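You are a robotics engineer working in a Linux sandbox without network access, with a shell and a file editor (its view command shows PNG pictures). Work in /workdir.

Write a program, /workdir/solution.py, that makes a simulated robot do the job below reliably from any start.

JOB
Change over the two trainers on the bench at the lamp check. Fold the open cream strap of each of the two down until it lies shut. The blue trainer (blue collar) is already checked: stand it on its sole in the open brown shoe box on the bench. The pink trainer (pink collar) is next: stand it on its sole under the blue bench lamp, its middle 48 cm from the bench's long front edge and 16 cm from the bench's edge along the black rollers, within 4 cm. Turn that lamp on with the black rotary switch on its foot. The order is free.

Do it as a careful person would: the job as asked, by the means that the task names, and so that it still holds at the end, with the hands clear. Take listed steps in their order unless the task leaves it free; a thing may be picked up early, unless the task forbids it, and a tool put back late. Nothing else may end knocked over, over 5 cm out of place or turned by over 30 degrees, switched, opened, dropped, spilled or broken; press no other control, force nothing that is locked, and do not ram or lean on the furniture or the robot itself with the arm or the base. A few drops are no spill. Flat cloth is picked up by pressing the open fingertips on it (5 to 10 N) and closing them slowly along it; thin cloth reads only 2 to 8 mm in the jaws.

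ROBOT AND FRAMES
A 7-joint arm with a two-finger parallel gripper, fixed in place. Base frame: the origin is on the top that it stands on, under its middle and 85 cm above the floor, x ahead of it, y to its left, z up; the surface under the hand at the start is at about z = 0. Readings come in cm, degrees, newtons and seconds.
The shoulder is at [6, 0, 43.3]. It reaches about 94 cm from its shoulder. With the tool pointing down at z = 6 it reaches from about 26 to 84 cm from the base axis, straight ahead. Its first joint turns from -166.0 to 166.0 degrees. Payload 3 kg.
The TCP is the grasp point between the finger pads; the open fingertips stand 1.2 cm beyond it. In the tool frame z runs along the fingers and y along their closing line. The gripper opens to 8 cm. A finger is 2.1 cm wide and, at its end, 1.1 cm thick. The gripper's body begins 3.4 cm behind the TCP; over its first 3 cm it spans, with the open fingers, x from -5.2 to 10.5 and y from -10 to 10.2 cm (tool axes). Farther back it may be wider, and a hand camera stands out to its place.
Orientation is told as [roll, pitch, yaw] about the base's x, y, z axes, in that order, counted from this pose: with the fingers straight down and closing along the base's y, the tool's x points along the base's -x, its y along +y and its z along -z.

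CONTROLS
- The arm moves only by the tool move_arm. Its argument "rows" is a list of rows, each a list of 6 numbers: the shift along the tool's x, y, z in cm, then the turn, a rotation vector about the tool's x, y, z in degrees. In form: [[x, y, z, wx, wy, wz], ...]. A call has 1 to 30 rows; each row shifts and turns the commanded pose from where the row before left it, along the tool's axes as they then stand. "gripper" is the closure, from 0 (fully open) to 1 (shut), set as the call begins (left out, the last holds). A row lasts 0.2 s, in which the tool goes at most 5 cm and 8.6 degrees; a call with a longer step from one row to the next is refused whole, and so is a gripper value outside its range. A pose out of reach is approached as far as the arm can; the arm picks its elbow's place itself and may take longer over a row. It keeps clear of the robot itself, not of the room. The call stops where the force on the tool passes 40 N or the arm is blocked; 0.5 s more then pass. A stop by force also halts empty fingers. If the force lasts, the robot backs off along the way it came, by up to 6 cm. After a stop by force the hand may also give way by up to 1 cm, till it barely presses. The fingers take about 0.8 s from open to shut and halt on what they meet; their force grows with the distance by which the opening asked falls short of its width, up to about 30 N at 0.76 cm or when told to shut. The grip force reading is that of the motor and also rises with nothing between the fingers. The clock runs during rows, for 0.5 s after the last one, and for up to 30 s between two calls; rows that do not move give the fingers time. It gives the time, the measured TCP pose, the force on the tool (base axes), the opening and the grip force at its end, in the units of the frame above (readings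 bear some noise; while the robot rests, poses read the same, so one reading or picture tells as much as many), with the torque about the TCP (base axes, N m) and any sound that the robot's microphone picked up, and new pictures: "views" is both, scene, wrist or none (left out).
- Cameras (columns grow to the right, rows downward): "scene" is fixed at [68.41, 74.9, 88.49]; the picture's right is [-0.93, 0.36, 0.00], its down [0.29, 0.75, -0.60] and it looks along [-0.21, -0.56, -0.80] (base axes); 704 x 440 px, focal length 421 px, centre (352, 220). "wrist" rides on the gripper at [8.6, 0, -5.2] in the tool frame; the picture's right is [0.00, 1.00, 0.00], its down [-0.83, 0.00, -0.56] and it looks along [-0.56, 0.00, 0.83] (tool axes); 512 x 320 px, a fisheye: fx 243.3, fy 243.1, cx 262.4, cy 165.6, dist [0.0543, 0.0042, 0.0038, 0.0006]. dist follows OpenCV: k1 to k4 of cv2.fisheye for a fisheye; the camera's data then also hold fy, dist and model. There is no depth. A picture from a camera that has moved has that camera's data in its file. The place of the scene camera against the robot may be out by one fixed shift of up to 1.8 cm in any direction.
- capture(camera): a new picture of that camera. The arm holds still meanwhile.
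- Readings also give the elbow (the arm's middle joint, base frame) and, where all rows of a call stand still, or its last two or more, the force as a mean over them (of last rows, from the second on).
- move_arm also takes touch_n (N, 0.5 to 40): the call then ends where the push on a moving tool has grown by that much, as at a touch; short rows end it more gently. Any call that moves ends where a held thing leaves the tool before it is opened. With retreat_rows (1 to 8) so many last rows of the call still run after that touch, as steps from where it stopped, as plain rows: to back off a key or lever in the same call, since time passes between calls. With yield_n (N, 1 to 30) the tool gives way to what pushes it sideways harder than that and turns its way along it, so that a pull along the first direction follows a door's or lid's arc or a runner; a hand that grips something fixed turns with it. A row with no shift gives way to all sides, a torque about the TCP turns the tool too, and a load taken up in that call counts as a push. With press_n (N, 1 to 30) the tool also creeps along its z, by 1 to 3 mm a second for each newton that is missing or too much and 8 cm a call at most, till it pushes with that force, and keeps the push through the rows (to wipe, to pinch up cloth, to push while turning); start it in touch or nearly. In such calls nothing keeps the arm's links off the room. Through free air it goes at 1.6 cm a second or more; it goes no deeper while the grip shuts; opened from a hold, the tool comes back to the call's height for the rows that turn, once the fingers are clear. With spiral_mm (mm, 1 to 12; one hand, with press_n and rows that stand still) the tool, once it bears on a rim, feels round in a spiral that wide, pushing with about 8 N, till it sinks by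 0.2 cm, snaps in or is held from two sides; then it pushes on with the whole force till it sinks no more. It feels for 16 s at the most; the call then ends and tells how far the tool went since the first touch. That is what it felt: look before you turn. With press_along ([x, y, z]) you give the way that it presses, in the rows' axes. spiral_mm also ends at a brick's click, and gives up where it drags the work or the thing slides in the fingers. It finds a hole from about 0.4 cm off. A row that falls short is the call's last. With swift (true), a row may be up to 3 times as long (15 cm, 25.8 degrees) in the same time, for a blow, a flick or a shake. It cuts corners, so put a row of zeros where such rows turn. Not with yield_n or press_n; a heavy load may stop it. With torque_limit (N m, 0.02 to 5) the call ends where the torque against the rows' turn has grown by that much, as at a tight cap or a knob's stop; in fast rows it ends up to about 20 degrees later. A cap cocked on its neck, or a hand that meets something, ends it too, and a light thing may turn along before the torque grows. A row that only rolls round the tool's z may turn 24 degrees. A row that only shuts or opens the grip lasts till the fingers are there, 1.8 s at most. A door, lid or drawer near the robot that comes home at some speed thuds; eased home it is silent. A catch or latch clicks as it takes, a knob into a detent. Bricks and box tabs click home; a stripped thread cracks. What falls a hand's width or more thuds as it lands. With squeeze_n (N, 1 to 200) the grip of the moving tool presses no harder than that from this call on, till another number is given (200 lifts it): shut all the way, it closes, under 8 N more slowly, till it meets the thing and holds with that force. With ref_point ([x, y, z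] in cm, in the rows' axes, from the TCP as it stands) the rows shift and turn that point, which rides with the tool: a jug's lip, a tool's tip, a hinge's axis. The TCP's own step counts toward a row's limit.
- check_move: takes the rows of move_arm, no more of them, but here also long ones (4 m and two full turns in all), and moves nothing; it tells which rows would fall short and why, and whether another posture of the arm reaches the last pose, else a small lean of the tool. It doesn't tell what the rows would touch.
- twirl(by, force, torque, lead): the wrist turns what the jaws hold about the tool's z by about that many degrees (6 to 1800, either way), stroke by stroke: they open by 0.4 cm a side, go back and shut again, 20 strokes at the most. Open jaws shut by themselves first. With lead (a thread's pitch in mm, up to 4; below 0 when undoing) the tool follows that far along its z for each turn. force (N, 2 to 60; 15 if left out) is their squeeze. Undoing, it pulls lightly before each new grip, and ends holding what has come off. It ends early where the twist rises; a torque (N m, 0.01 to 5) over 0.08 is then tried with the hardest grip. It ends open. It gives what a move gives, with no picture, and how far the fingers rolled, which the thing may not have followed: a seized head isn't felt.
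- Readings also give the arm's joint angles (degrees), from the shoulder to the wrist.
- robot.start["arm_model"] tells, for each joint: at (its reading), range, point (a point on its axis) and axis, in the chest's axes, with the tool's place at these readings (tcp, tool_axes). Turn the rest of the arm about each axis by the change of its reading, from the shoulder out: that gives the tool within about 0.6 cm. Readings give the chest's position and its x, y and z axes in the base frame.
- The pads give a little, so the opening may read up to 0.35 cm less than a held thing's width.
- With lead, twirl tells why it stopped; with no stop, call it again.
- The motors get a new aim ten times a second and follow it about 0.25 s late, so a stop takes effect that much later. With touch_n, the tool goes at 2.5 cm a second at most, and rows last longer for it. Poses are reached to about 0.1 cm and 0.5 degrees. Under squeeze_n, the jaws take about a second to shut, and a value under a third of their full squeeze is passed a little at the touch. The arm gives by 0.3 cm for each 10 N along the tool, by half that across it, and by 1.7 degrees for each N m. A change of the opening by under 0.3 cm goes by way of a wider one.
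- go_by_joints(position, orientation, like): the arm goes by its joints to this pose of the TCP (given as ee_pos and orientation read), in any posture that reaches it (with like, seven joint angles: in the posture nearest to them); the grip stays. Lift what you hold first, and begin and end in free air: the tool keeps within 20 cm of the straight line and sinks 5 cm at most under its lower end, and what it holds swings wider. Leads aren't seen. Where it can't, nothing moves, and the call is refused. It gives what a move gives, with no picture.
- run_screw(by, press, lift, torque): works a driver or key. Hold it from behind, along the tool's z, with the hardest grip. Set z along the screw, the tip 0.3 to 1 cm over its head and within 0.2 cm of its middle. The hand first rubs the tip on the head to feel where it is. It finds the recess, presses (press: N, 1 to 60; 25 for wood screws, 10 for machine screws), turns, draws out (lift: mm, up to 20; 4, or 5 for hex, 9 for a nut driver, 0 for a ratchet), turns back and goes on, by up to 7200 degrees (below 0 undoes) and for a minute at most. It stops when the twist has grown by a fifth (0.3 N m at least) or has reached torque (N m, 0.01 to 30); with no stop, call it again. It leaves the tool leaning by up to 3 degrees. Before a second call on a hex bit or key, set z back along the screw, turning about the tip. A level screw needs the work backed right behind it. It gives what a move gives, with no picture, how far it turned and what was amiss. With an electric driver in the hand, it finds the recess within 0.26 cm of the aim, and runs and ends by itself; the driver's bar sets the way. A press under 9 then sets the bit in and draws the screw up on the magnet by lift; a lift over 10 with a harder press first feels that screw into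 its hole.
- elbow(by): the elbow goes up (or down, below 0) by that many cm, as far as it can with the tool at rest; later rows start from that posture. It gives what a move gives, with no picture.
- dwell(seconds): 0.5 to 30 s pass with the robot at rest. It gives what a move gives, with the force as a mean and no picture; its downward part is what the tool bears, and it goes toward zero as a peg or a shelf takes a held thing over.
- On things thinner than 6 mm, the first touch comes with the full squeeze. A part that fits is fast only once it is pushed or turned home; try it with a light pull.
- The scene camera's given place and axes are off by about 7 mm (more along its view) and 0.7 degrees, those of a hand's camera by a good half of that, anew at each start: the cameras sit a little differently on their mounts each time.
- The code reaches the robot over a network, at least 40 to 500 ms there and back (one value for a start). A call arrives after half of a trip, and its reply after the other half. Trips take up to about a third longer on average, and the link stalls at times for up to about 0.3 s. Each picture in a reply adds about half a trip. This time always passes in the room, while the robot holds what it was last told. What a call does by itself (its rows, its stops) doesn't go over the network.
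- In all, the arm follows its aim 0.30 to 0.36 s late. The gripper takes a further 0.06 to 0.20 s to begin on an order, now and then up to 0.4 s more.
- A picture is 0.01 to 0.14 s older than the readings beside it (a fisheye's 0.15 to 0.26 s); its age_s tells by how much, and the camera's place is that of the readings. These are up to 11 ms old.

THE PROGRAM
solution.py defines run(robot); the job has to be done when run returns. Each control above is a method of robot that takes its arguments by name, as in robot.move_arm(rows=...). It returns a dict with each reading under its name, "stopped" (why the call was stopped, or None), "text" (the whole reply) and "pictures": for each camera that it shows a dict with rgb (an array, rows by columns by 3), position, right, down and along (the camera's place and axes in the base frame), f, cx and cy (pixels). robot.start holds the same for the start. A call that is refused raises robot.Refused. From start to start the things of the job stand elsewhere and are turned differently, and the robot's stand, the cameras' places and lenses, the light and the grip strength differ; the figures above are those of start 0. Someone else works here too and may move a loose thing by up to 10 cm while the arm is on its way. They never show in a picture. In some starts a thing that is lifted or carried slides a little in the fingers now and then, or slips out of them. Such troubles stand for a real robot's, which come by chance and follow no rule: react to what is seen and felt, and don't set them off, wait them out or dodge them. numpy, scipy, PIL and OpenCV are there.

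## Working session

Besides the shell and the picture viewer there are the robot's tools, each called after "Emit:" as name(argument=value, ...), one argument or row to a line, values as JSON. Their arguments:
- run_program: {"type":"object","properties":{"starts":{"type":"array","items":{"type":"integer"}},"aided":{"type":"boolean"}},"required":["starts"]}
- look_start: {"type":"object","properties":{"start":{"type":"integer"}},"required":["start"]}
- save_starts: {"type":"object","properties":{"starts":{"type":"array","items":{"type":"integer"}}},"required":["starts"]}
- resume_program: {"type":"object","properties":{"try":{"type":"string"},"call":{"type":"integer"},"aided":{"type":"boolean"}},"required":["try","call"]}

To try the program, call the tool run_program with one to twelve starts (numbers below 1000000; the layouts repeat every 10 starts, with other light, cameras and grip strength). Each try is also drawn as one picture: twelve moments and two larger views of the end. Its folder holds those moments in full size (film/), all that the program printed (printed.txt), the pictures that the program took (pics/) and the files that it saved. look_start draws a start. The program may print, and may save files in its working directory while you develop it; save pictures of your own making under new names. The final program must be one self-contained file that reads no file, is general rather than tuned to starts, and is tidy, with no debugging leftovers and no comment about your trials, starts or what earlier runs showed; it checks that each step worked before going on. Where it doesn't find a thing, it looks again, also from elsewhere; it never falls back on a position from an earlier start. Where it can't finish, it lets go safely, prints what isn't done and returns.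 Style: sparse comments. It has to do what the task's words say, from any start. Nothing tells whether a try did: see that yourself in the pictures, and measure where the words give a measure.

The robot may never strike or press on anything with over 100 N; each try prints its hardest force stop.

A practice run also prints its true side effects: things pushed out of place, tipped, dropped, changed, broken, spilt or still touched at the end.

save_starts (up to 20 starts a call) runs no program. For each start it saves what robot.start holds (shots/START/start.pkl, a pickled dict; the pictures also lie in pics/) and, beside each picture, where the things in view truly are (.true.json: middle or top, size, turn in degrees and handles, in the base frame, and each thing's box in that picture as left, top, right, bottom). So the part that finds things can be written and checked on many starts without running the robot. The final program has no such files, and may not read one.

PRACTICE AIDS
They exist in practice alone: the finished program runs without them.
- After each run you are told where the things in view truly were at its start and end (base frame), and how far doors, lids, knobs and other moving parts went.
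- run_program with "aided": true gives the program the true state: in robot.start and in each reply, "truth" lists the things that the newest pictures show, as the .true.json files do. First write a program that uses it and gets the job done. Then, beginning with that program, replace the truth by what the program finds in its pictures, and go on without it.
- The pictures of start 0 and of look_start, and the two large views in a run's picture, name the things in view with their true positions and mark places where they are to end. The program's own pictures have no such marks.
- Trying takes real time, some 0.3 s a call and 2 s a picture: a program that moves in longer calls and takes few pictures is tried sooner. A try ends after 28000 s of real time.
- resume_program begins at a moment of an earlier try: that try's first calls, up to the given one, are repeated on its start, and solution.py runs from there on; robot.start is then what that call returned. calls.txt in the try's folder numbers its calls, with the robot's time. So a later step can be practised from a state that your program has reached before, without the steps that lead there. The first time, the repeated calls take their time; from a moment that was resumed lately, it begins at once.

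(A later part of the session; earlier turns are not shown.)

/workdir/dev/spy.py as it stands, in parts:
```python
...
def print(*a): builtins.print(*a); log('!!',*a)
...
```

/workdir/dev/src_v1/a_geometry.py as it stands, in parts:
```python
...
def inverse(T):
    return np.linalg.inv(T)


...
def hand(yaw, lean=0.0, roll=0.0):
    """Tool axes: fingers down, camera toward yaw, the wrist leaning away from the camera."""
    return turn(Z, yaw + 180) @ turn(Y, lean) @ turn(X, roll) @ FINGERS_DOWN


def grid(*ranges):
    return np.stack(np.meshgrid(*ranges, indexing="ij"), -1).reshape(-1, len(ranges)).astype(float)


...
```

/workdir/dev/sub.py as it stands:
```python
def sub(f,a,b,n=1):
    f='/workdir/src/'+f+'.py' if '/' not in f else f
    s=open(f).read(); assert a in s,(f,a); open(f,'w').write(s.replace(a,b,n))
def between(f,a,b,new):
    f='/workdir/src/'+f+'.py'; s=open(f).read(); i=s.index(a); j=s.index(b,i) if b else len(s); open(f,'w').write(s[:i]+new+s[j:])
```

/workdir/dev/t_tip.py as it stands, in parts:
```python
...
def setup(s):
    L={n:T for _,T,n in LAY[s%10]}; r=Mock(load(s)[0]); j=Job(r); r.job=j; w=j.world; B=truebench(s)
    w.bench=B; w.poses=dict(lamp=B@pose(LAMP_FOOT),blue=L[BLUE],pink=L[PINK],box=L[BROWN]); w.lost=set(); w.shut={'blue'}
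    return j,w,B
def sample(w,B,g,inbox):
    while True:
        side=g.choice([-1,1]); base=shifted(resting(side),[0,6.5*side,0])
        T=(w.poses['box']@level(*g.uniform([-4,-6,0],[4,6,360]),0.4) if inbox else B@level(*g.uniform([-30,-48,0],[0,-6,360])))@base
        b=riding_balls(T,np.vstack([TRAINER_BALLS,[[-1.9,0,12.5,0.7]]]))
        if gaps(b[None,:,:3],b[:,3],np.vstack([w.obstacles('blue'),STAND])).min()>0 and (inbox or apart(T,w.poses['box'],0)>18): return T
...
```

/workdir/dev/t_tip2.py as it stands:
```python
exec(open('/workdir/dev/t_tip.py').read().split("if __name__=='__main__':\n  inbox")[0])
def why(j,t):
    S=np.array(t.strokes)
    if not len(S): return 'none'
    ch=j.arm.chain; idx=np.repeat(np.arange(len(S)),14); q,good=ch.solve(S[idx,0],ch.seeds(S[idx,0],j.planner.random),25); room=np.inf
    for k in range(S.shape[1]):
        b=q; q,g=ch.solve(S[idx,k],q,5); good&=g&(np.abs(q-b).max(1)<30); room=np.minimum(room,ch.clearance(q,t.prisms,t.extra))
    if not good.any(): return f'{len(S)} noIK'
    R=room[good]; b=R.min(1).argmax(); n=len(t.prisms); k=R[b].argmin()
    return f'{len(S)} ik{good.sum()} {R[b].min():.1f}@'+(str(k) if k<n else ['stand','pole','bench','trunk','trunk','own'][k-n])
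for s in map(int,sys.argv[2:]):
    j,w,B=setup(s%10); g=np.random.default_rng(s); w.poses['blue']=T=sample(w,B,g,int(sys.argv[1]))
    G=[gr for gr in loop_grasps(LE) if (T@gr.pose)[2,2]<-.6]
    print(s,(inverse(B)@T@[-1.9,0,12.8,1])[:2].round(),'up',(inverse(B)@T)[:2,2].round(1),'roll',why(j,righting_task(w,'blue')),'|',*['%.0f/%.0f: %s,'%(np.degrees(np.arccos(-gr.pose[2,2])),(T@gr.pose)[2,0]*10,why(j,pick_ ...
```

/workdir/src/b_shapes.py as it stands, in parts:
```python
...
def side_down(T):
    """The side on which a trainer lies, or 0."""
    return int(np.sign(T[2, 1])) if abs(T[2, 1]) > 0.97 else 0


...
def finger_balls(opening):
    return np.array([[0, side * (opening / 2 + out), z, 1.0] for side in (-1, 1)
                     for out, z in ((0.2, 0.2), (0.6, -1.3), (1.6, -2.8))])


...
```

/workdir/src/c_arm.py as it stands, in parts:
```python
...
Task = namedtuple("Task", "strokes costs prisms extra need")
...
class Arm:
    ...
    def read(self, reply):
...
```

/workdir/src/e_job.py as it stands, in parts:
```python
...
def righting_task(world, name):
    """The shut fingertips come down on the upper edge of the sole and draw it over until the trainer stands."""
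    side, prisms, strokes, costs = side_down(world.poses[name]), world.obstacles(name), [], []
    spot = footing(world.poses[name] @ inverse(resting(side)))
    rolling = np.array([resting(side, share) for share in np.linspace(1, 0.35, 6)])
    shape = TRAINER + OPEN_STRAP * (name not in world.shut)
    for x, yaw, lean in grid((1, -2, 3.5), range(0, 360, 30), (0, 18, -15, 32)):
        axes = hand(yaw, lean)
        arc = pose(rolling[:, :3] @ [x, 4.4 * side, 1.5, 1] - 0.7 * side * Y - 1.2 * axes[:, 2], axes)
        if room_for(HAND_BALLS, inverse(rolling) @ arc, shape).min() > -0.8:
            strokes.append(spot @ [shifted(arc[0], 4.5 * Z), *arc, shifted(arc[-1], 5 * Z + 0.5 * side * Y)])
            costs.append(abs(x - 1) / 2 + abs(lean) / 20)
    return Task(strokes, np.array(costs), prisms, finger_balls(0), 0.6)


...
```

```bash
cd /workdir; cat > /tmp/e.py <<'EOF'
exec(open('/workdir/dev/sub.py').read())
sub('e_job','''    for x, yaw, lean in grid((1, -2, 3.5), range(0, 360, 30), (0, 18, -15, 32)):
        axes = hand(yaw, lean)
''','''    for x, yaw, lean, roll in grid((1, -2, 3.5, -5), range(0, 360, 20), (0, 18, -15, 32), (0, -18, 18, -32, 32)):
        axes = hand(yaw, lean, roll)
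''')
sub('e_job','''            costs.append(abs(x - 1) / 2 + abs(lean) / 20)
    return Task(strokes, np.array(costs), prisms, finger_balls(0), 0.6)''','''            costs.append(abs(x - 1) / 2 + abs(lean) / 20 + abs(roll) / 15)
    return Task(strokes, np.array(costs), prisms, finger_balls(0), 0.4)''')
EOF
python /tmp/e.py; cat > dev/t_tip3.py <<'EOF'
exec(open('/workdir/dev/t_tip2.py').read().split("for s in map")[0])
for s in range(int(sys.argv[2]),int(sys.argv[3])):
    j,w,B=setup(s%10); g=np.random.default_rng(s); w.poses['blue']=T=sample(w,B,g,int(sys.argv[1])); t=time.process_time()
    F=w.poses['box'] if int(sys.argv[1]) else B
    print(s,(inverse(F)@T@[0,4.4*side_down(T),1.5,1])[:2].round(),'up',(inverse(F)@T)[:2,2].round(1),why(j,righting_task(w,'blue')),'%.0fs'%(time.process_time()-t))
EOF
export OMP_NUM_THREADS=1; python dev/t_tip3.py 0 0 14 > /tmp/m1.txt 2>&1 & python dev/t_tip3.py 1 0 14 > /tmp/m2.txt 2>&1; wait; paste /tmp/m1.txt /tmp/m2.txt
```

```text
0 [-23. -42.] up [ 0.1 -1. ] 394 ik2981 5.8@15 15s	0 [1. 2.] up [-0.6 -0.8] 394 ik3862 -1.7@22 14s
1 [-17. -28.] up [-0.9 -0.5] 394 ik4513 -1.4@17 13s	1 [2. 1.] up [-0.9 -0.5] 394 noIK 12s
2 [-15. -38.] up [-0.8 -0.6] 394 ik4588 1.9@2 12s	2 [ 0. -2.] up [-0.4  0.9] 394 ik2147 -4.2@3 11s
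3 [-26. -26.] up [-0.1 -1. ] 394 ik3907 1.0@stand 10s	3 [-2.  3.] up [ 0.5 -0.9] 394 ik167 -1.8@21 10s
4 [-10. -49.] up [0.5 0.9] 394 ik3579 3.8@14 11s	4 [0. 4.] up [-0.2 -1. ] 394 ik3915 -1.7@24 9s
5 [-32.  -3.] up [ 0.8 -0.6] 394 ik3758 7.3@bench 10s	5 [-1. -0.] up [-0.1  1. ] 394 ik309 -1.8@23 11s
6 [-16. -30.] up [-0.7 -0.7] 394 ik4587 0.7@24 9s	6 [1. 1.] up [-0.7 -0.7] 394 ik2581 -1.6@22 11s
7 [-13. -42.] up [ 0.2 -1. ] 394 ik4216 3.9@5 10s	7 [-2.  9.] up [ 0. -1.] 394 ik1776 -5.7@2 11s
8 [-23. -29.] up [-1.   0.1] 394 ik4309 5.9@stand 12s	8 [-2.  1.] up [ 0.1 -1. ] 394 ik2601 -1.7@24 11s
9 [-18. -43.] up [-0.6  0.8] 394 ik3958 2.9@14 10s	9 [-5.  2.] up [ 0.7 -0.7] 394 noIK 11s
10 [-11. -43.] up [-0.9  0.4] 394 ik4518 1.3@14 11s	10 [-1.  3.] up [-0.4 -0.9] 394 ik3416 -1.8@24 11s
11 [-13. -43.] up [0.6 0.8] 394 ik2639 2.8@0 15s	11 [ 0. -3.] up [-0.2  1. ] 394 ik3679 -1.8@23 13s
12 [-23. -36.] up [ 0.9 -0.5] 394 ik1467 2.2@17 16s	12 [-3. -4.] up [0.4 0.9] 394 ik3759 -1.8@21 13s
13 [-15. -30.] up [-0.7  0.7] 394 ik4179 5.7@14 11s	13 [ 2. -3.] up [-0.7  0.7] 394 ik3843 -1.7@23 14s
```

```bash
cd /workdir && ls && wc -l src/* && cat dev/build && cat src/e_job.py
```

```text
dev
pics
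runs
shots
solution.py
src
src_v1
start0
viz
  133 src/a_geometry.py
  117 src/b_shapes.py
  280 src/c_arm.py
  123 src/d_look.py
  163 src/d_see.py
  233 src/d_world.py
  527 src/e_job.py
 1576 total
#!/bin/bash
cd /workdir; cat src/a_geometry.py src/b_shapes.py src/c_arm.py src/d_look.py src/d_see.py src/d_world.py src/e_job.py "$@" > solution.py; python -m pyflakes solution.py 2>/dev/null; python -c "import ast;ast.parse(open('solution.py').read())"
# ---------------------------------------------------------------- strokes

CAMERA = np.array([8.6, 0.0, -5.2])
SIGHT = np.array([-0.375, 0.0, 0.927])


def viewpoint(target, axes, distance):
    """The tool pose from which the hand camera sees the target clear of the fingers."""
    return pose(target - axes @ (distance * SIGHT + CAMERA), axes)


def fold_stroke(axes):
    """Tool poses in the trainer's frame: a view, then the shut fingertips carry one point of the strap round its hinge."""
    poses = []
    for a in np.linspace(STRAP_OPEN, 0, 8):
        middle, normal = turn(HINGE_AXIS, [a, a + 70]) @ Y
        across = unit(normal - axes[:, 2] * (normal @ axes[:, 2]))
        overlap = 0.6 * np.clip((a - 50) / 60, 0, 1)
        poses.append(pose(HINGE + STRAP_RADIUS * (middle + normal) + 1.25 * across + (overlap - 1.2) * axes[:, 2], axes))
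    shanks = np.vstack([HAND_BALLS, finger_balls(0)[[1, 2, 4, 5]]])
    for gap in (1.6, 2.3, 3.0):
        behind = shifted(poses[0], -gap * Y)
        if room_for(shanks, behind, OPEN_STRAP) > 0.7:
            return [viewpoint([0, -2, 7], axes, 22), shifted(behind, 6 * Z), behind, *poses, shifted(poses[-1], 5 * Z)]
    return None


def fold_task(world, name):
    strokes, costs = [], []
    for yaw, lean, roll in grid(range(0, 360, 30), (10, -5, 25), (0, -15, 15)):
        stroke = fold_stroke(hand(yaw, lean, roll))
        if stroke:
            strokes.append(world.poses[name] @ stroke)
            costs.append(abs(lean - 8) / 15 + abs(roll) / 10 + apart(stroke[2], stroke[3]) - 1.6)
    prisms = np.vstack([world.obstacles(name), placed(world.poses[name], TRAINER_CORE)])
    return Task(strokes, np.array(costs), prisms, finger_balls(0), 0.7)


def switch_stroke(axes, side):
    """Tool poses in the lamp's frame: one open finger sweeps the top of the switch's blade toward ON."""
    x, y, z = (grid(np.linspace(-1.05, 1.05, 8), side * np.linspace(4, 5.1, 5), np.linspace(-1.2, 1.2, 9)) @ axes.T).T
    for gap in np.arange(0.6, 1.25, 0.1):
        out = gap - y.min()
        up = 0.8 - z[y + out < 2.0].min()
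        if z[y + out < 1.2].min(initial=np.inf) + up > 1.6:
            break
    first, last = 1.2 - x[z + up < 2.2].min(), -1.3 - x[z + up < 1.2].min()
    places = [[first, out + 4, up + 5], [first, out, up + 2.5], [first, out, up], [last, out, up]]
    return [pose(KNOB + place, axes) for place in places]


def switch_task(world):
    options = grid((0, 15, 30, 45), (10, 20, 30, 40), range(60, 150, 20), (-1, 1))
    strokes = [switch_stroke(hand(yaw - 90, lean) @ turn(Z, spin + 90 * (side + 1)), side) for yaw, lean, spin, side in options]
    lamp = placed(world.poses["lamp"], LAMP[1:] + [block((-4.7, 4.7), (-10, -1.5), (0, 8.7))])
    return Task(world.poses["lamp"] @ strokes, np.abs(options[:, 1] - 30) / 20,
                np.vstack([world.obstacles("lamp"), lamp]), finger_balls(8), 1.0)


Grasp = namedtuple("Grasp", "part cost pose sag opening widths ways")


def collar_grasps():
    """Ways to hold a trainer across its collar, in the trainer's frame; its toe may then sag by some degrees."""
    starts = [0, 0, 7], [-4, 0, 6.5], [3.5, 0, 6.5], [0, 6, 4.5], [0, -6, 4.5], [-7, 0, 5], [0, 0, 13]
    ways = [[start, [0, 0, 3.3]] for start in starts]
    return [Grasp("collar", cost, pose([x, 0, z], hand(0, lean)), sag, 8.0, (4.8, 6.6), ways)
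            for cost, x, z, lean, sag in ((0, -6, 9.1, 9, 6), (0.6, -6.8, 8.7, 0, 11), (0.6, -5.2, 9.6, 18, 8))]


def sagged(grasp):
    return grasp._replace(pose=pose(grasp.pose[:3, 3], turn(Y, -grasp.sag) @ grasp.pose[:3, :3]))


def loop_grasps(leans=(0, 15, -15, 30, -30, 45)):
    """Ways to hold a trainer by the loop on its tongue, which need less room."""
    grasps = []
    for yaw, lean in grid((0, 180, 90, -90), leans):
        if yaw % 180:
            base, tips = LOOP[:3, :3], 11.2 if abs(lean) < 50 else 11.9
        elif (-20 if yaw else -35) < lean < 50:
            base, tips = np.eye(3), 11.7
        else:
            continue
        axes = base @ hand(yaw, lean)
        height = tips + 1.2 * np.cos(np.radians(lean)) + 1.05 * np.sin(np.radians(abs(lean)))
        ways = [[way, 1.5 * Z] for way in (5 * Z, 3 * Z, Z - 5 * axes[:, 2], 2 * Z + 4 * axes[:, 0], 2 * Z - 4 * axes[:, 0])]
        cost = 1.5 + min(2.25, (lean / 30) ** 2) + 0.3 * bool(yaw) + 0.7 * bool(yaw % 180) + (lean < -50)
        grasps.append(Grasp("loop", cost, pose(LOOP[:3, 3] + (height - LOOP[2, 3]) * base[:, 2], axes), 0, 5.5, (0.4, 2.6), ways))
    return grasps


def righting_task(world, name):
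    """The shut fingertips come down on the upper edge of the sole and draw it over until the trainer stands."""
    side, prisms, strokes, costs = side_down(world.poses[name]), world.obstacles(name), [], []
    spot = footing(world.poses[name] @ inverse(resting(side)))
    rolling = np.array([resting(side, share) for share in np.linspace(1, 0.35, 6)])
    shape = TRAINER + OPEN_STRAP * (name not in world.shut)
    for x, yaw, lean, roll in grid((1, -2, 3.5, -5), range(0, 360, 20), (0, 18, -15, 32), (0, -18, 18, -32, 32)):
        axes = hand(yaw, lean, roll)
        arc = pose(rolling[:, :3] @ [x, 4.4 * side, 1.5, 1] - 0.7 * side * Y - 1.2 * axes[:, 2], axes)
        if room_for(HAND_BALLS, inverse(rolling) @ arc, shape).min() > -0.8:
            strokes.append(spot @ [shifted(arc[0], 4.5 * Z), *arc, shifted(arc[-1], 5 * Z + 0.5 * side * Y)])
            costs.append(abs(x - 1) / 2 + abs(lean) / 20 + abs(roll) / 15)
    return Task(strokes, np.array(costs), prisms, finger_balls(0), 0.4)


def pick_task(world, name, grasp):
    """Each stroke comes in, grips at its third pose and lifts."""
    T, fingers = world.poses[name], finger_balls(grasp.opening)
    strokes = np.array([[shifted(grasp.pose, by) for by in (*way, 0)] for way in grasp.ways])
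    room = room_for(np.vstack([HAND_BALLS, fingers, finger_balls(0)]), strokes[:, 0], TRAINER)
    strokes = np.array([[*stroke, lifted(stroke[-1], T)] for stroke in T @ strokes])
    return Task(strokes[room > 0.8], grasp.cost + 0.15 * np.flatnonzero(room > 0.8), world.around(name), fingers, 0.6)


def free_places(world):
    """Poses on the open bench with room to work on the held trainer, and their costs."""
    places = world.bench @ level(*grid(range(-30, -4, 4), range(-38, -12, 4), range(0, 360, 30)).T)
    room = room_for(np.vstack([world.balls(world.held), WORKING_ROOM]), places, np.vstack([world.obstacles(), STAND, TOO_NEAR]))
    costs = np.maximum(0, 4 - room) + 0.03 * apart(places, world.poses[world.held])
    costs += 5 * sum(apart(places, T) < 10 for T in world.cramped)
    best = np.argsort(costs)[:40]
    return places[best], costs[best]


def set_down_task(world, where):
    height, prisms = 4.0, world.obstacles()
    if where == "box":
        yaws, askew, aside, ahead = grid((0, 180), (0, -12, 12, -24, 24), (0, 0.08), (0, 0.8)).T
        goals = world.poses["box"] @ level(0, 0, yaws, BOX_FLOOR) @ level(ahead, aside * askew, askew)
        costs, height = np.abs(askew) / 24, BOX_HEIGHT + 2
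    elif where == "lamp":
        yaws, forward = grid(range(0, 360, 15), (0, 1.5)).T
        goals, costs = world.bench @ level(PINK_GOAL[0], PINK_GOAL[1] + forward, yaws), np.abs(np.sin(np.radians(yaws))) + forward
    elif where == "here":
        goals, costs, height = [world.poses[world.held]], np.zeros(1), 1.5
        prisms = np.vstack([prisms, placed(world.bench, [block((-200, 200), (4, 100), (0, 4))])])
    else:
        goals, costs = free_places(world)
    strokes = [[shifted(goal @ inverse(world.in_hand), z * Z) for z in np.linspace(height, 0, 5)] for goal in goals]
    return Task(np.array(strokes), costs, prisms, world.riders(), 0.7)


# ---------------------------------------------------------------- the job

Step = namedtuple("Step", "done ready action")


class Job:
    def __init__(self, robot):
        self.robot = robot
        self.arm = Arm(robot)
        self.planner = Planner(self.arm.chain)
        self.world = World(self.arm)
        self.pictures = {}
        self.surveyed = False
        self.destination = None
        self.held_width = 0.0
        self.regrips = 0
        self.gripped = Counter()

    def capture(self):
        self.pictures = {camera: self.world.picture(camera, self.robot.capture(camera=camera)["pictures"][camera])
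                         for camera in ("scene", "wrist")}
        return self.pictures

    def look(self):
        self.capture()
        if self.world.held:
            self.world.fit_hold(self.pictures["wrist"])
        return self.world.update(self.pictures)

    def check_hold(self, play=0.2):
        name = self.world.held
        if name and (self.arm.opening < 0.7 * self.world.grasp.widths[0] or "left the tool" in str(self.arm.reply["stopped"])):
            self.world.let_go()
            self.world.lose(name)
            self.world.dropped.add(name)
            self.arm.grip(8.0)
            raise Trouble(f"the {NAMES[name]} slipped out of the fingers")
        if name and abs(self.arm.opening - self.held_width) > play:
            self.held_width = self.arm.opening
            raise Trouble(f"the {NAMES[name]} slid in the fingers")

    def travel(self, corners):
        """Follows a route; tells whether the arm took all of it."""
        for corner in corners:
            for q in np.linspace(self.arm.q, corner, int(np.abs(corner - self.arm.q).max() / 45) + 2)[1:]:
                try:
                    stopped = self.arm.swing(q)
                except self.robot.Refused:
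                    return False
                self.check_hold()
                if stopped:
                    self.planner.widen()
                    raise Trouble("the arm was stopped on its way")
        return True

    def approach(self, task):
        """Goes to the start of the best stroke that runs clear and tells which one it is."""
        for _ in range(3):
            found = self.planner.way(self.world, self.arm.q, task)
            if not found:
                break
            if self.travel(found[1]):
                return found[0]
        raise NoWay("the arm found no clear way")

    def go_to_view(self, target, distance, lean=20):
        options = grid(range(0, 360, 30), (-15, 0, 15))
        strokes = [[viewpoint(target, hand(yaw, lean + more), distance)] for yaw, more in options]
        self.approach(Task(strokes, np.abs(options[:, 1]) / 15, self.world.obstacles(), self.world.riders(), 2.0))

    def find_bench(self):
        for _ in range(4):
            if self.world.find_bench(self.capture()):
                return self.world.update(self.pictures)
            self.arm.shift(-6 * unit(self.arm.pose[:3, 3] * [1, 1, 0]), step=0.5, touch_n=3)
        raise Trouble("the bench was not found")

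    def survey(self):
        self.go_to_view(moved(self.world.bench, [-2, -24, 0]), 42, 15)
        self.world.find_bench(self.capture())
        self.world.update(self.pictures)
        self.surveyed = True

    def views(self, name):
        """Where to look for a thing, and from how far: where it was last, then all over the bench."""
        for distance in (28, 36):
            if name in self.world.poses:
                yield moved(self.world.poses[name], 7 * Z), distance
        for x, y in ((-12, -18), (-14, -46), (14, -14), (-30, -30)):
            yield moved(self.world.bench, [x, y, 5]), 36

    def find(self, name):
        for target, distance in self.views(name):
            try:
                self.go_to_view(target, distance)
            except NoWay:
                continue
            if self.look().get(name) == "wrist":
                return
            self.world.lose(name)
        raise NoWay(f"the {NAMES[name]} was not found")

    def confirm(self, name):
        """Looks once more before a stroke; gives the small move that corrects the stroke."""
        expected = self.world.poses[name]
        if self.look().get(name) != "wrist":
            self.find(name)
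        elif apart(expected, self.world.poses[name]) < 1.5:
            return self.world.poses[name] @ inverse(expected)
        raise Trouble(f"the {NAMES[name]} was not where it had been")

    def has_moved(self, name):
        expected = self.world.poses[name]
        self.look()
        if apart(expected, self.world.poses[name]) > 3:
            return True
        self.world.poses[name] = expected
        return False

    def fold(self, name):
        arm, world = self.arm, self.world
        task = fold_task(world, name)
        try:
            k = self.approach(task)
        except NoWay:
            return self.carry(name, "aside")
        stroke = self.confirm(name) @ task.strokes[k]
        if arm.follow(stroke[1:2], 3.0, gripper=1.0) or arm.follow(stroke[2:3], 0.5, touch_n=4) or self.has_moved(name):
            arm.follow(stroke[1::-1])
            raise Trouble("the fingers did not get behind the strap")
        if arm.push(stroke[3:-1], 0.35, 8) and "click" not in arm.sounds:
            arm.shift(-1.2 * unit(Z + world.poses[name][:3, :3] @ STRAP_UP), step=0.25, touch_n=5)
        arm.follow([shifted(arm.pose, 5 * Z), stroke[0]], 3.0)
        if self.look().get(name) != "wrist":
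            self.find(name)
        pressed_before = name in world.pressed
        world.pressed.add(name)
        if world.strap_likeness(name, self.pictures["wrist"]) < 0.5 or not ("click" in arm.sounds or pressed_before):
            raise Trouble(f"the strap of the {NAMES[name]} did not shut")
        world.shut.add(name)

    def switch_on(self):
        arm, world = self.arm, self.world
        task, expected = switch_task(world), world.poses["lamp"]
        arm.grip(8.0)
        try:
            k = self.approach(task)
        except NoWay:
            nearest = min(TRAINERS, key=lambda name: apart(world.poses[name], expected, 0))
            if apart(world.poses[nearest], expected, 0) > 36:
                raise
            return self.carry(nearest, "aside")
        self.look()
        world.fit_lamp(self.pictures["wrist"])
        stroke = world.poses["lamp"] @ inverse(expected) @ task.strokes[k]
        if arm.follow(stroke[1:3], 0.4, touch_n=3):
            arm.follow(stroke[1::-1])
            raise Trouble("the finger met something beside the switch")
        arm.push(np.linspace(stroke[2], stroke[3], 13)[1:], 0.07, 10)
        arm.shift(world.poses["lamp"][:3, :3] @ [0.3, 0, 2.5], step=0.5)
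        arm.follow(stroke[:1])
        self.check_lamp()
        if not world.lit:
            raise Trouble("the lamp did not come on")

    def check_lamp(self):
        self.go_to_view(moved(self.world.bench, PINK_GOAL), 30)
        self.look()
        self.world.lit = self.world.glow(self.pictures) > 0.2

    def cost_of_setting_down(self, name, where, grasp, q):
        holds = [grasp, sagged(grasp)] if grasp.sag else [grasp]
        tasks = [set_down_task(self.world.holding(name, hold), where) for hold in holds]
        return max(self.planner.postures(task, q)[2].min(initial=np.inf) for task in tasks)

    def holds(self, name, where, grasps):
        """Ways to take a trainer that leave room to stand it there, the best first: grasp, stroke and posture."""
        options, holds = [], []
        for grasp in grasps:
            task = pick_task(self.world, name, grasp)
            index, q, cost = self.planner.postures(task, self.arm.q)
            if len(index):
                picks = [(cost[k], task.strokes[index[k]], q[k]) for k in self.planner.varied(q, cost, 2)]
                options.append((cost.min(), grasp, picks))
        for least, grasp, picks in sorted(options, key=lambda option: option[0]):
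            if len(holds) < 6 or least < min(hold[0] for hold in holds) - 0.5:
                there = self.cost_of_setting_down(name, where, grasp, picks[0][2])
                holds += [(cost + there, grasp, stroke, q) for cost, stroke, q in picks if there < np.inf]
        return [hold[1:] for hold in sorted(holds, key=lambda hold: hold[0])]

    def reach_for(self, name, where, grasps):
        """Goes to where the trainer can be taken and carried there; gives the grasp and its stroke, or None."""
        world, planner = self.world, self.planner
        for grasp, stroke, q in self.holds(name, where, grasps)[:6]:
            after, future = q[None], world.holding(name, grasp)
            for target in stroke:
                after = self.arm.chain.solve(target[None], after, 5)[0]
            if planner.way(future, after[0], set_down_task(future, where), (1, 2)):
                found = planner.route(world, self.arm.q, q[None], 0, 1) or planner.route(world, self.arm.q, q[None], 0, 3)
                if found and self.travel(found[1]):
                    return grasp, self.confirm(name) @ stroke
        return None

    def close_on(self, name, stroke, grasp):
        """Comes in along a stroke's first three poses and grips."""
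        arm = self.arm
        arm.grip(grasp.opening)
        if not arm.follow(stroke[1:3], 0.5, touch_n=4) or apart(arm.pose, stroke[2], 0) < 0.6:
            if not arm.grip(0) and grasp.widths[0] < arm.opening < grasp.widths[1]:
                return
            arm.grip(grasp.opening)
        arm.follow(stroke[1::-1])
        raise Trouble(f"the fingers got no hold on the {NAMES[name]}")

    def pick(self, name, grasp, stroke):
        arm, world = self.arm, self.world
        self.gripped[name, grasp.part] += 1
        self.close_on(name, stroke, grasp)
        self.held_width = arm.opening
        top = lifted(arm.pose, world.poses[name])
        world.hold(name, grasp, arm.pose)
        world.fallen.discard(name)
        arm.follow([top], 0.4)
        self.check_hold()
        self.look()

    def set_down(self, where):
        arm, world = self.arm, self.world
        for _ in range(4):
            task = set_down_task(world, where)
            k = self.approach(task)
            goal, box = task.strokes[k] @ world.in_hand, world.poses["box"]
            self.look()
            if where == "box":
                goal = world.poses["box"] @ inverse(box) @ goal
            stroke = goal @ inverse(world.in_hand)
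            if apart(stroke[-1], task.strokes[k][-1]) < 1:
                break
        arm.follow(stroke[:1], 1.0)
        arm.follow([shifted(stroke[-1], -1.5 * Z)], max(0.5, apart(stroke[0], stroke[-1]) / 26), touch_n=5)
        self.check_hold(1.0)
        if arm.pose[2, 3] > stroke[-1][2, 3] + 3:
            arm.follow(stroke[:1], 1.0)
            raise Trouble(f"the {NAMES[world.held]} met something on its way down")
        world.dropped.discard(world.held)
        world.let_go()
        arm.grip(world.grasp.opening)
        arm.shift(max(4, stroke[0, 2, 3] - arm.pose[2, 3]) * Z, step=1.5)

    def take(self, name, where):
        """Picks a trainer up; if it is hemmed in, it is to go to a free place on the bench first."""
        world = self.world
        tipped = is_tipped(world.poses[name])
        if where != "aside" and world.in_place(name):
            where = "here"
        places = dict.fromkeys([where] + ["aside"] * int(tipped or where != "here"))
        if where == "box":
            self.find("box")
        grasps = loop_grasps((0, 25, -25, 45, -45, 65, -65, 75, -75, 85)) if tipped else collar_grasps() + loop_grasps()
        grasps = [grasp._replace(cost=grasp.cost + 1.5 * self.gripped[name, grasp.part]) for grasp in grasps]
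        for place in places:
            if place == "aside":
                world.cramped.append(world.poses[name])
            taken = self.reach_for(name, place, grasps)
            if taken:
                self.destination = place
                return self.pick(name, *taken)
        self.find(name)
        raise NoWay(f"no grasp suits the {NAMES[name]}")

    def deliver(self):
        """Stands the held trainer where it is to go; if it has slid far, where it is, for a new grip."""
        name, places = self.world.held, [self.destination, "aside", "here"]
        if self.world.slid() and self.regrips < 4:
            self.regrips += 1
            places.insert(0, "here")
        for place in places:
            try:
                self.set_down(place)
            except NoWay:
                continue
            return self.find(name)
        raise NoWay(f"there is no room for the {NAMES[name]}")

    def carry(self, name, where):
        self.take(name, where)
        self.deliver()

    def stand_up(self, name):
        try:
            self.take(name, "here")
        except NoWay:
            if not side_down(self.world.poses[name]):
                raise
            return self.roll_up(name)
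        self.deliver()

    def roll_up(self, name):
        arm, world = self.arm, self.world
        task = righting_task(world, name)
        stroke = task.strokes[self.approach(task)]
        arm.grip(0)
        if arm.follow([shifted(stroke[1], -1.2 * Z)], 0.3, touch_n=2.5) and apart(arm.pose, stroke[1], 0) < 1.5:
            arc = arm.pose @ inverse(stroke[1]) @ stroke[[1] * 5 + [2, 3, 4, 5, 6]]
            arm.follow(arc, 0.3, press_n=4.5, press_along=(-arm.pose[2, :3]).tolist())
            arm.follow([arm.pose @ inverse(stroke[-2]) @ stroke[-1]], 1.0)
        else:
            arm.follow(stroke[:1])
        world.lose(name)

    def steps(self):
        """The steps that are not done yet."""
        world = self.world
        upright = {name for name in TRAINERS if world.stands(name)}
        stood = {name for name in upright if world.in_place(name)}
        settled, ready = stood - world.dropped, upright & world.shut
        steps = {
            "shut the strap of the blue trainer": Step("blue" in world.shut, "blue" in upright, partial(self.fold, "blue")),
            "stand the blue trainer in the box": Step("blue" in settled, "blue" in ready, partial(self.carry, "blue", "box")),
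            "shut the strap of the pink trainer": Step("pink" in world.shut, "pink" in upright, partial(self.fold, "pink")),
            "turn the lamp on": Step(world.lit, True, self.switch_on),
            "stand the pink trainer under the lamp": Step("pink" in settled, "pink" in ready and "blue" in stood,
                                                          partial(self.carry, "pink", "lamp"))}
        return {text: step for text, step in steps.items() if not step.done}

    def inspect(self):
        for name in TRAINERS:
            self.find(name)
            if self.world.stands(name) and self.world.strap_likeness(name, self.pictures["wrist"]) < 0.3:
                self.world.shut.discard(name)
        self.world.lit = self.world.glow(self.pictures) > 0.15

    def next_step(self, tries):
        """What to do next, as a text and an action; no text when all is done."""
        world = self.world
        if not self.surveyed:
            return "look over the bench", self.survey
        if not self.steps():
            self.inspect()
        steps = {f"find the {NAMES[name]}": partial(self.find, name) for name in sorted(world.lost)}
        if not steps:
            steps = {f"stand the {NAMES[name]} up": partial(self.stand_up, name) for name in TRAINERS if not world.stands(name)}
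            steps.update({text: step.action for text, step in self.steps().items() if step.ready})
        return min(steps.items(), key=lambda step: tries[step[0]] // 4, default=(None, None))

    def work(self):
        self.find_bench()
        tries, text, left = Counter(), None, len(self.steps())
        for _ in range(60):
            if len(self.steps()) < left:
                tries, left = Counter(), len(self.steps())
            try:
                text, action = (text, self.deliver) if self.world.held else self.next_step(tries)
                if not text or tries[text] >= 12:
                    return
                self.planner.variety = min(tries[text], 3) / 2
                tries[text] += 1
                action()
            except (Trouble, self.robot.Refused) as trouble:
                print(trouble)
                tries[text] += 3 * isinstance(trouble, NoWay)
                self.look()

    def leave(self):
        """Lets go of what is still held."""
        if self.world.held:
            try:
                self.set_down("aside")
            except Trouble:
                self.arm.shift(-25 * Z, step=0.5, touch_n=5)
                self.arm.grip(8.0)
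                self.arm.shift(8 * Z)


def run(robot):
    job = Job(robot)
    try:
        job.work()
    except Trouble as trouble:
        print(trouble)
    job.leave()
    for text in job.steps():
        print("Not done:", text)
```

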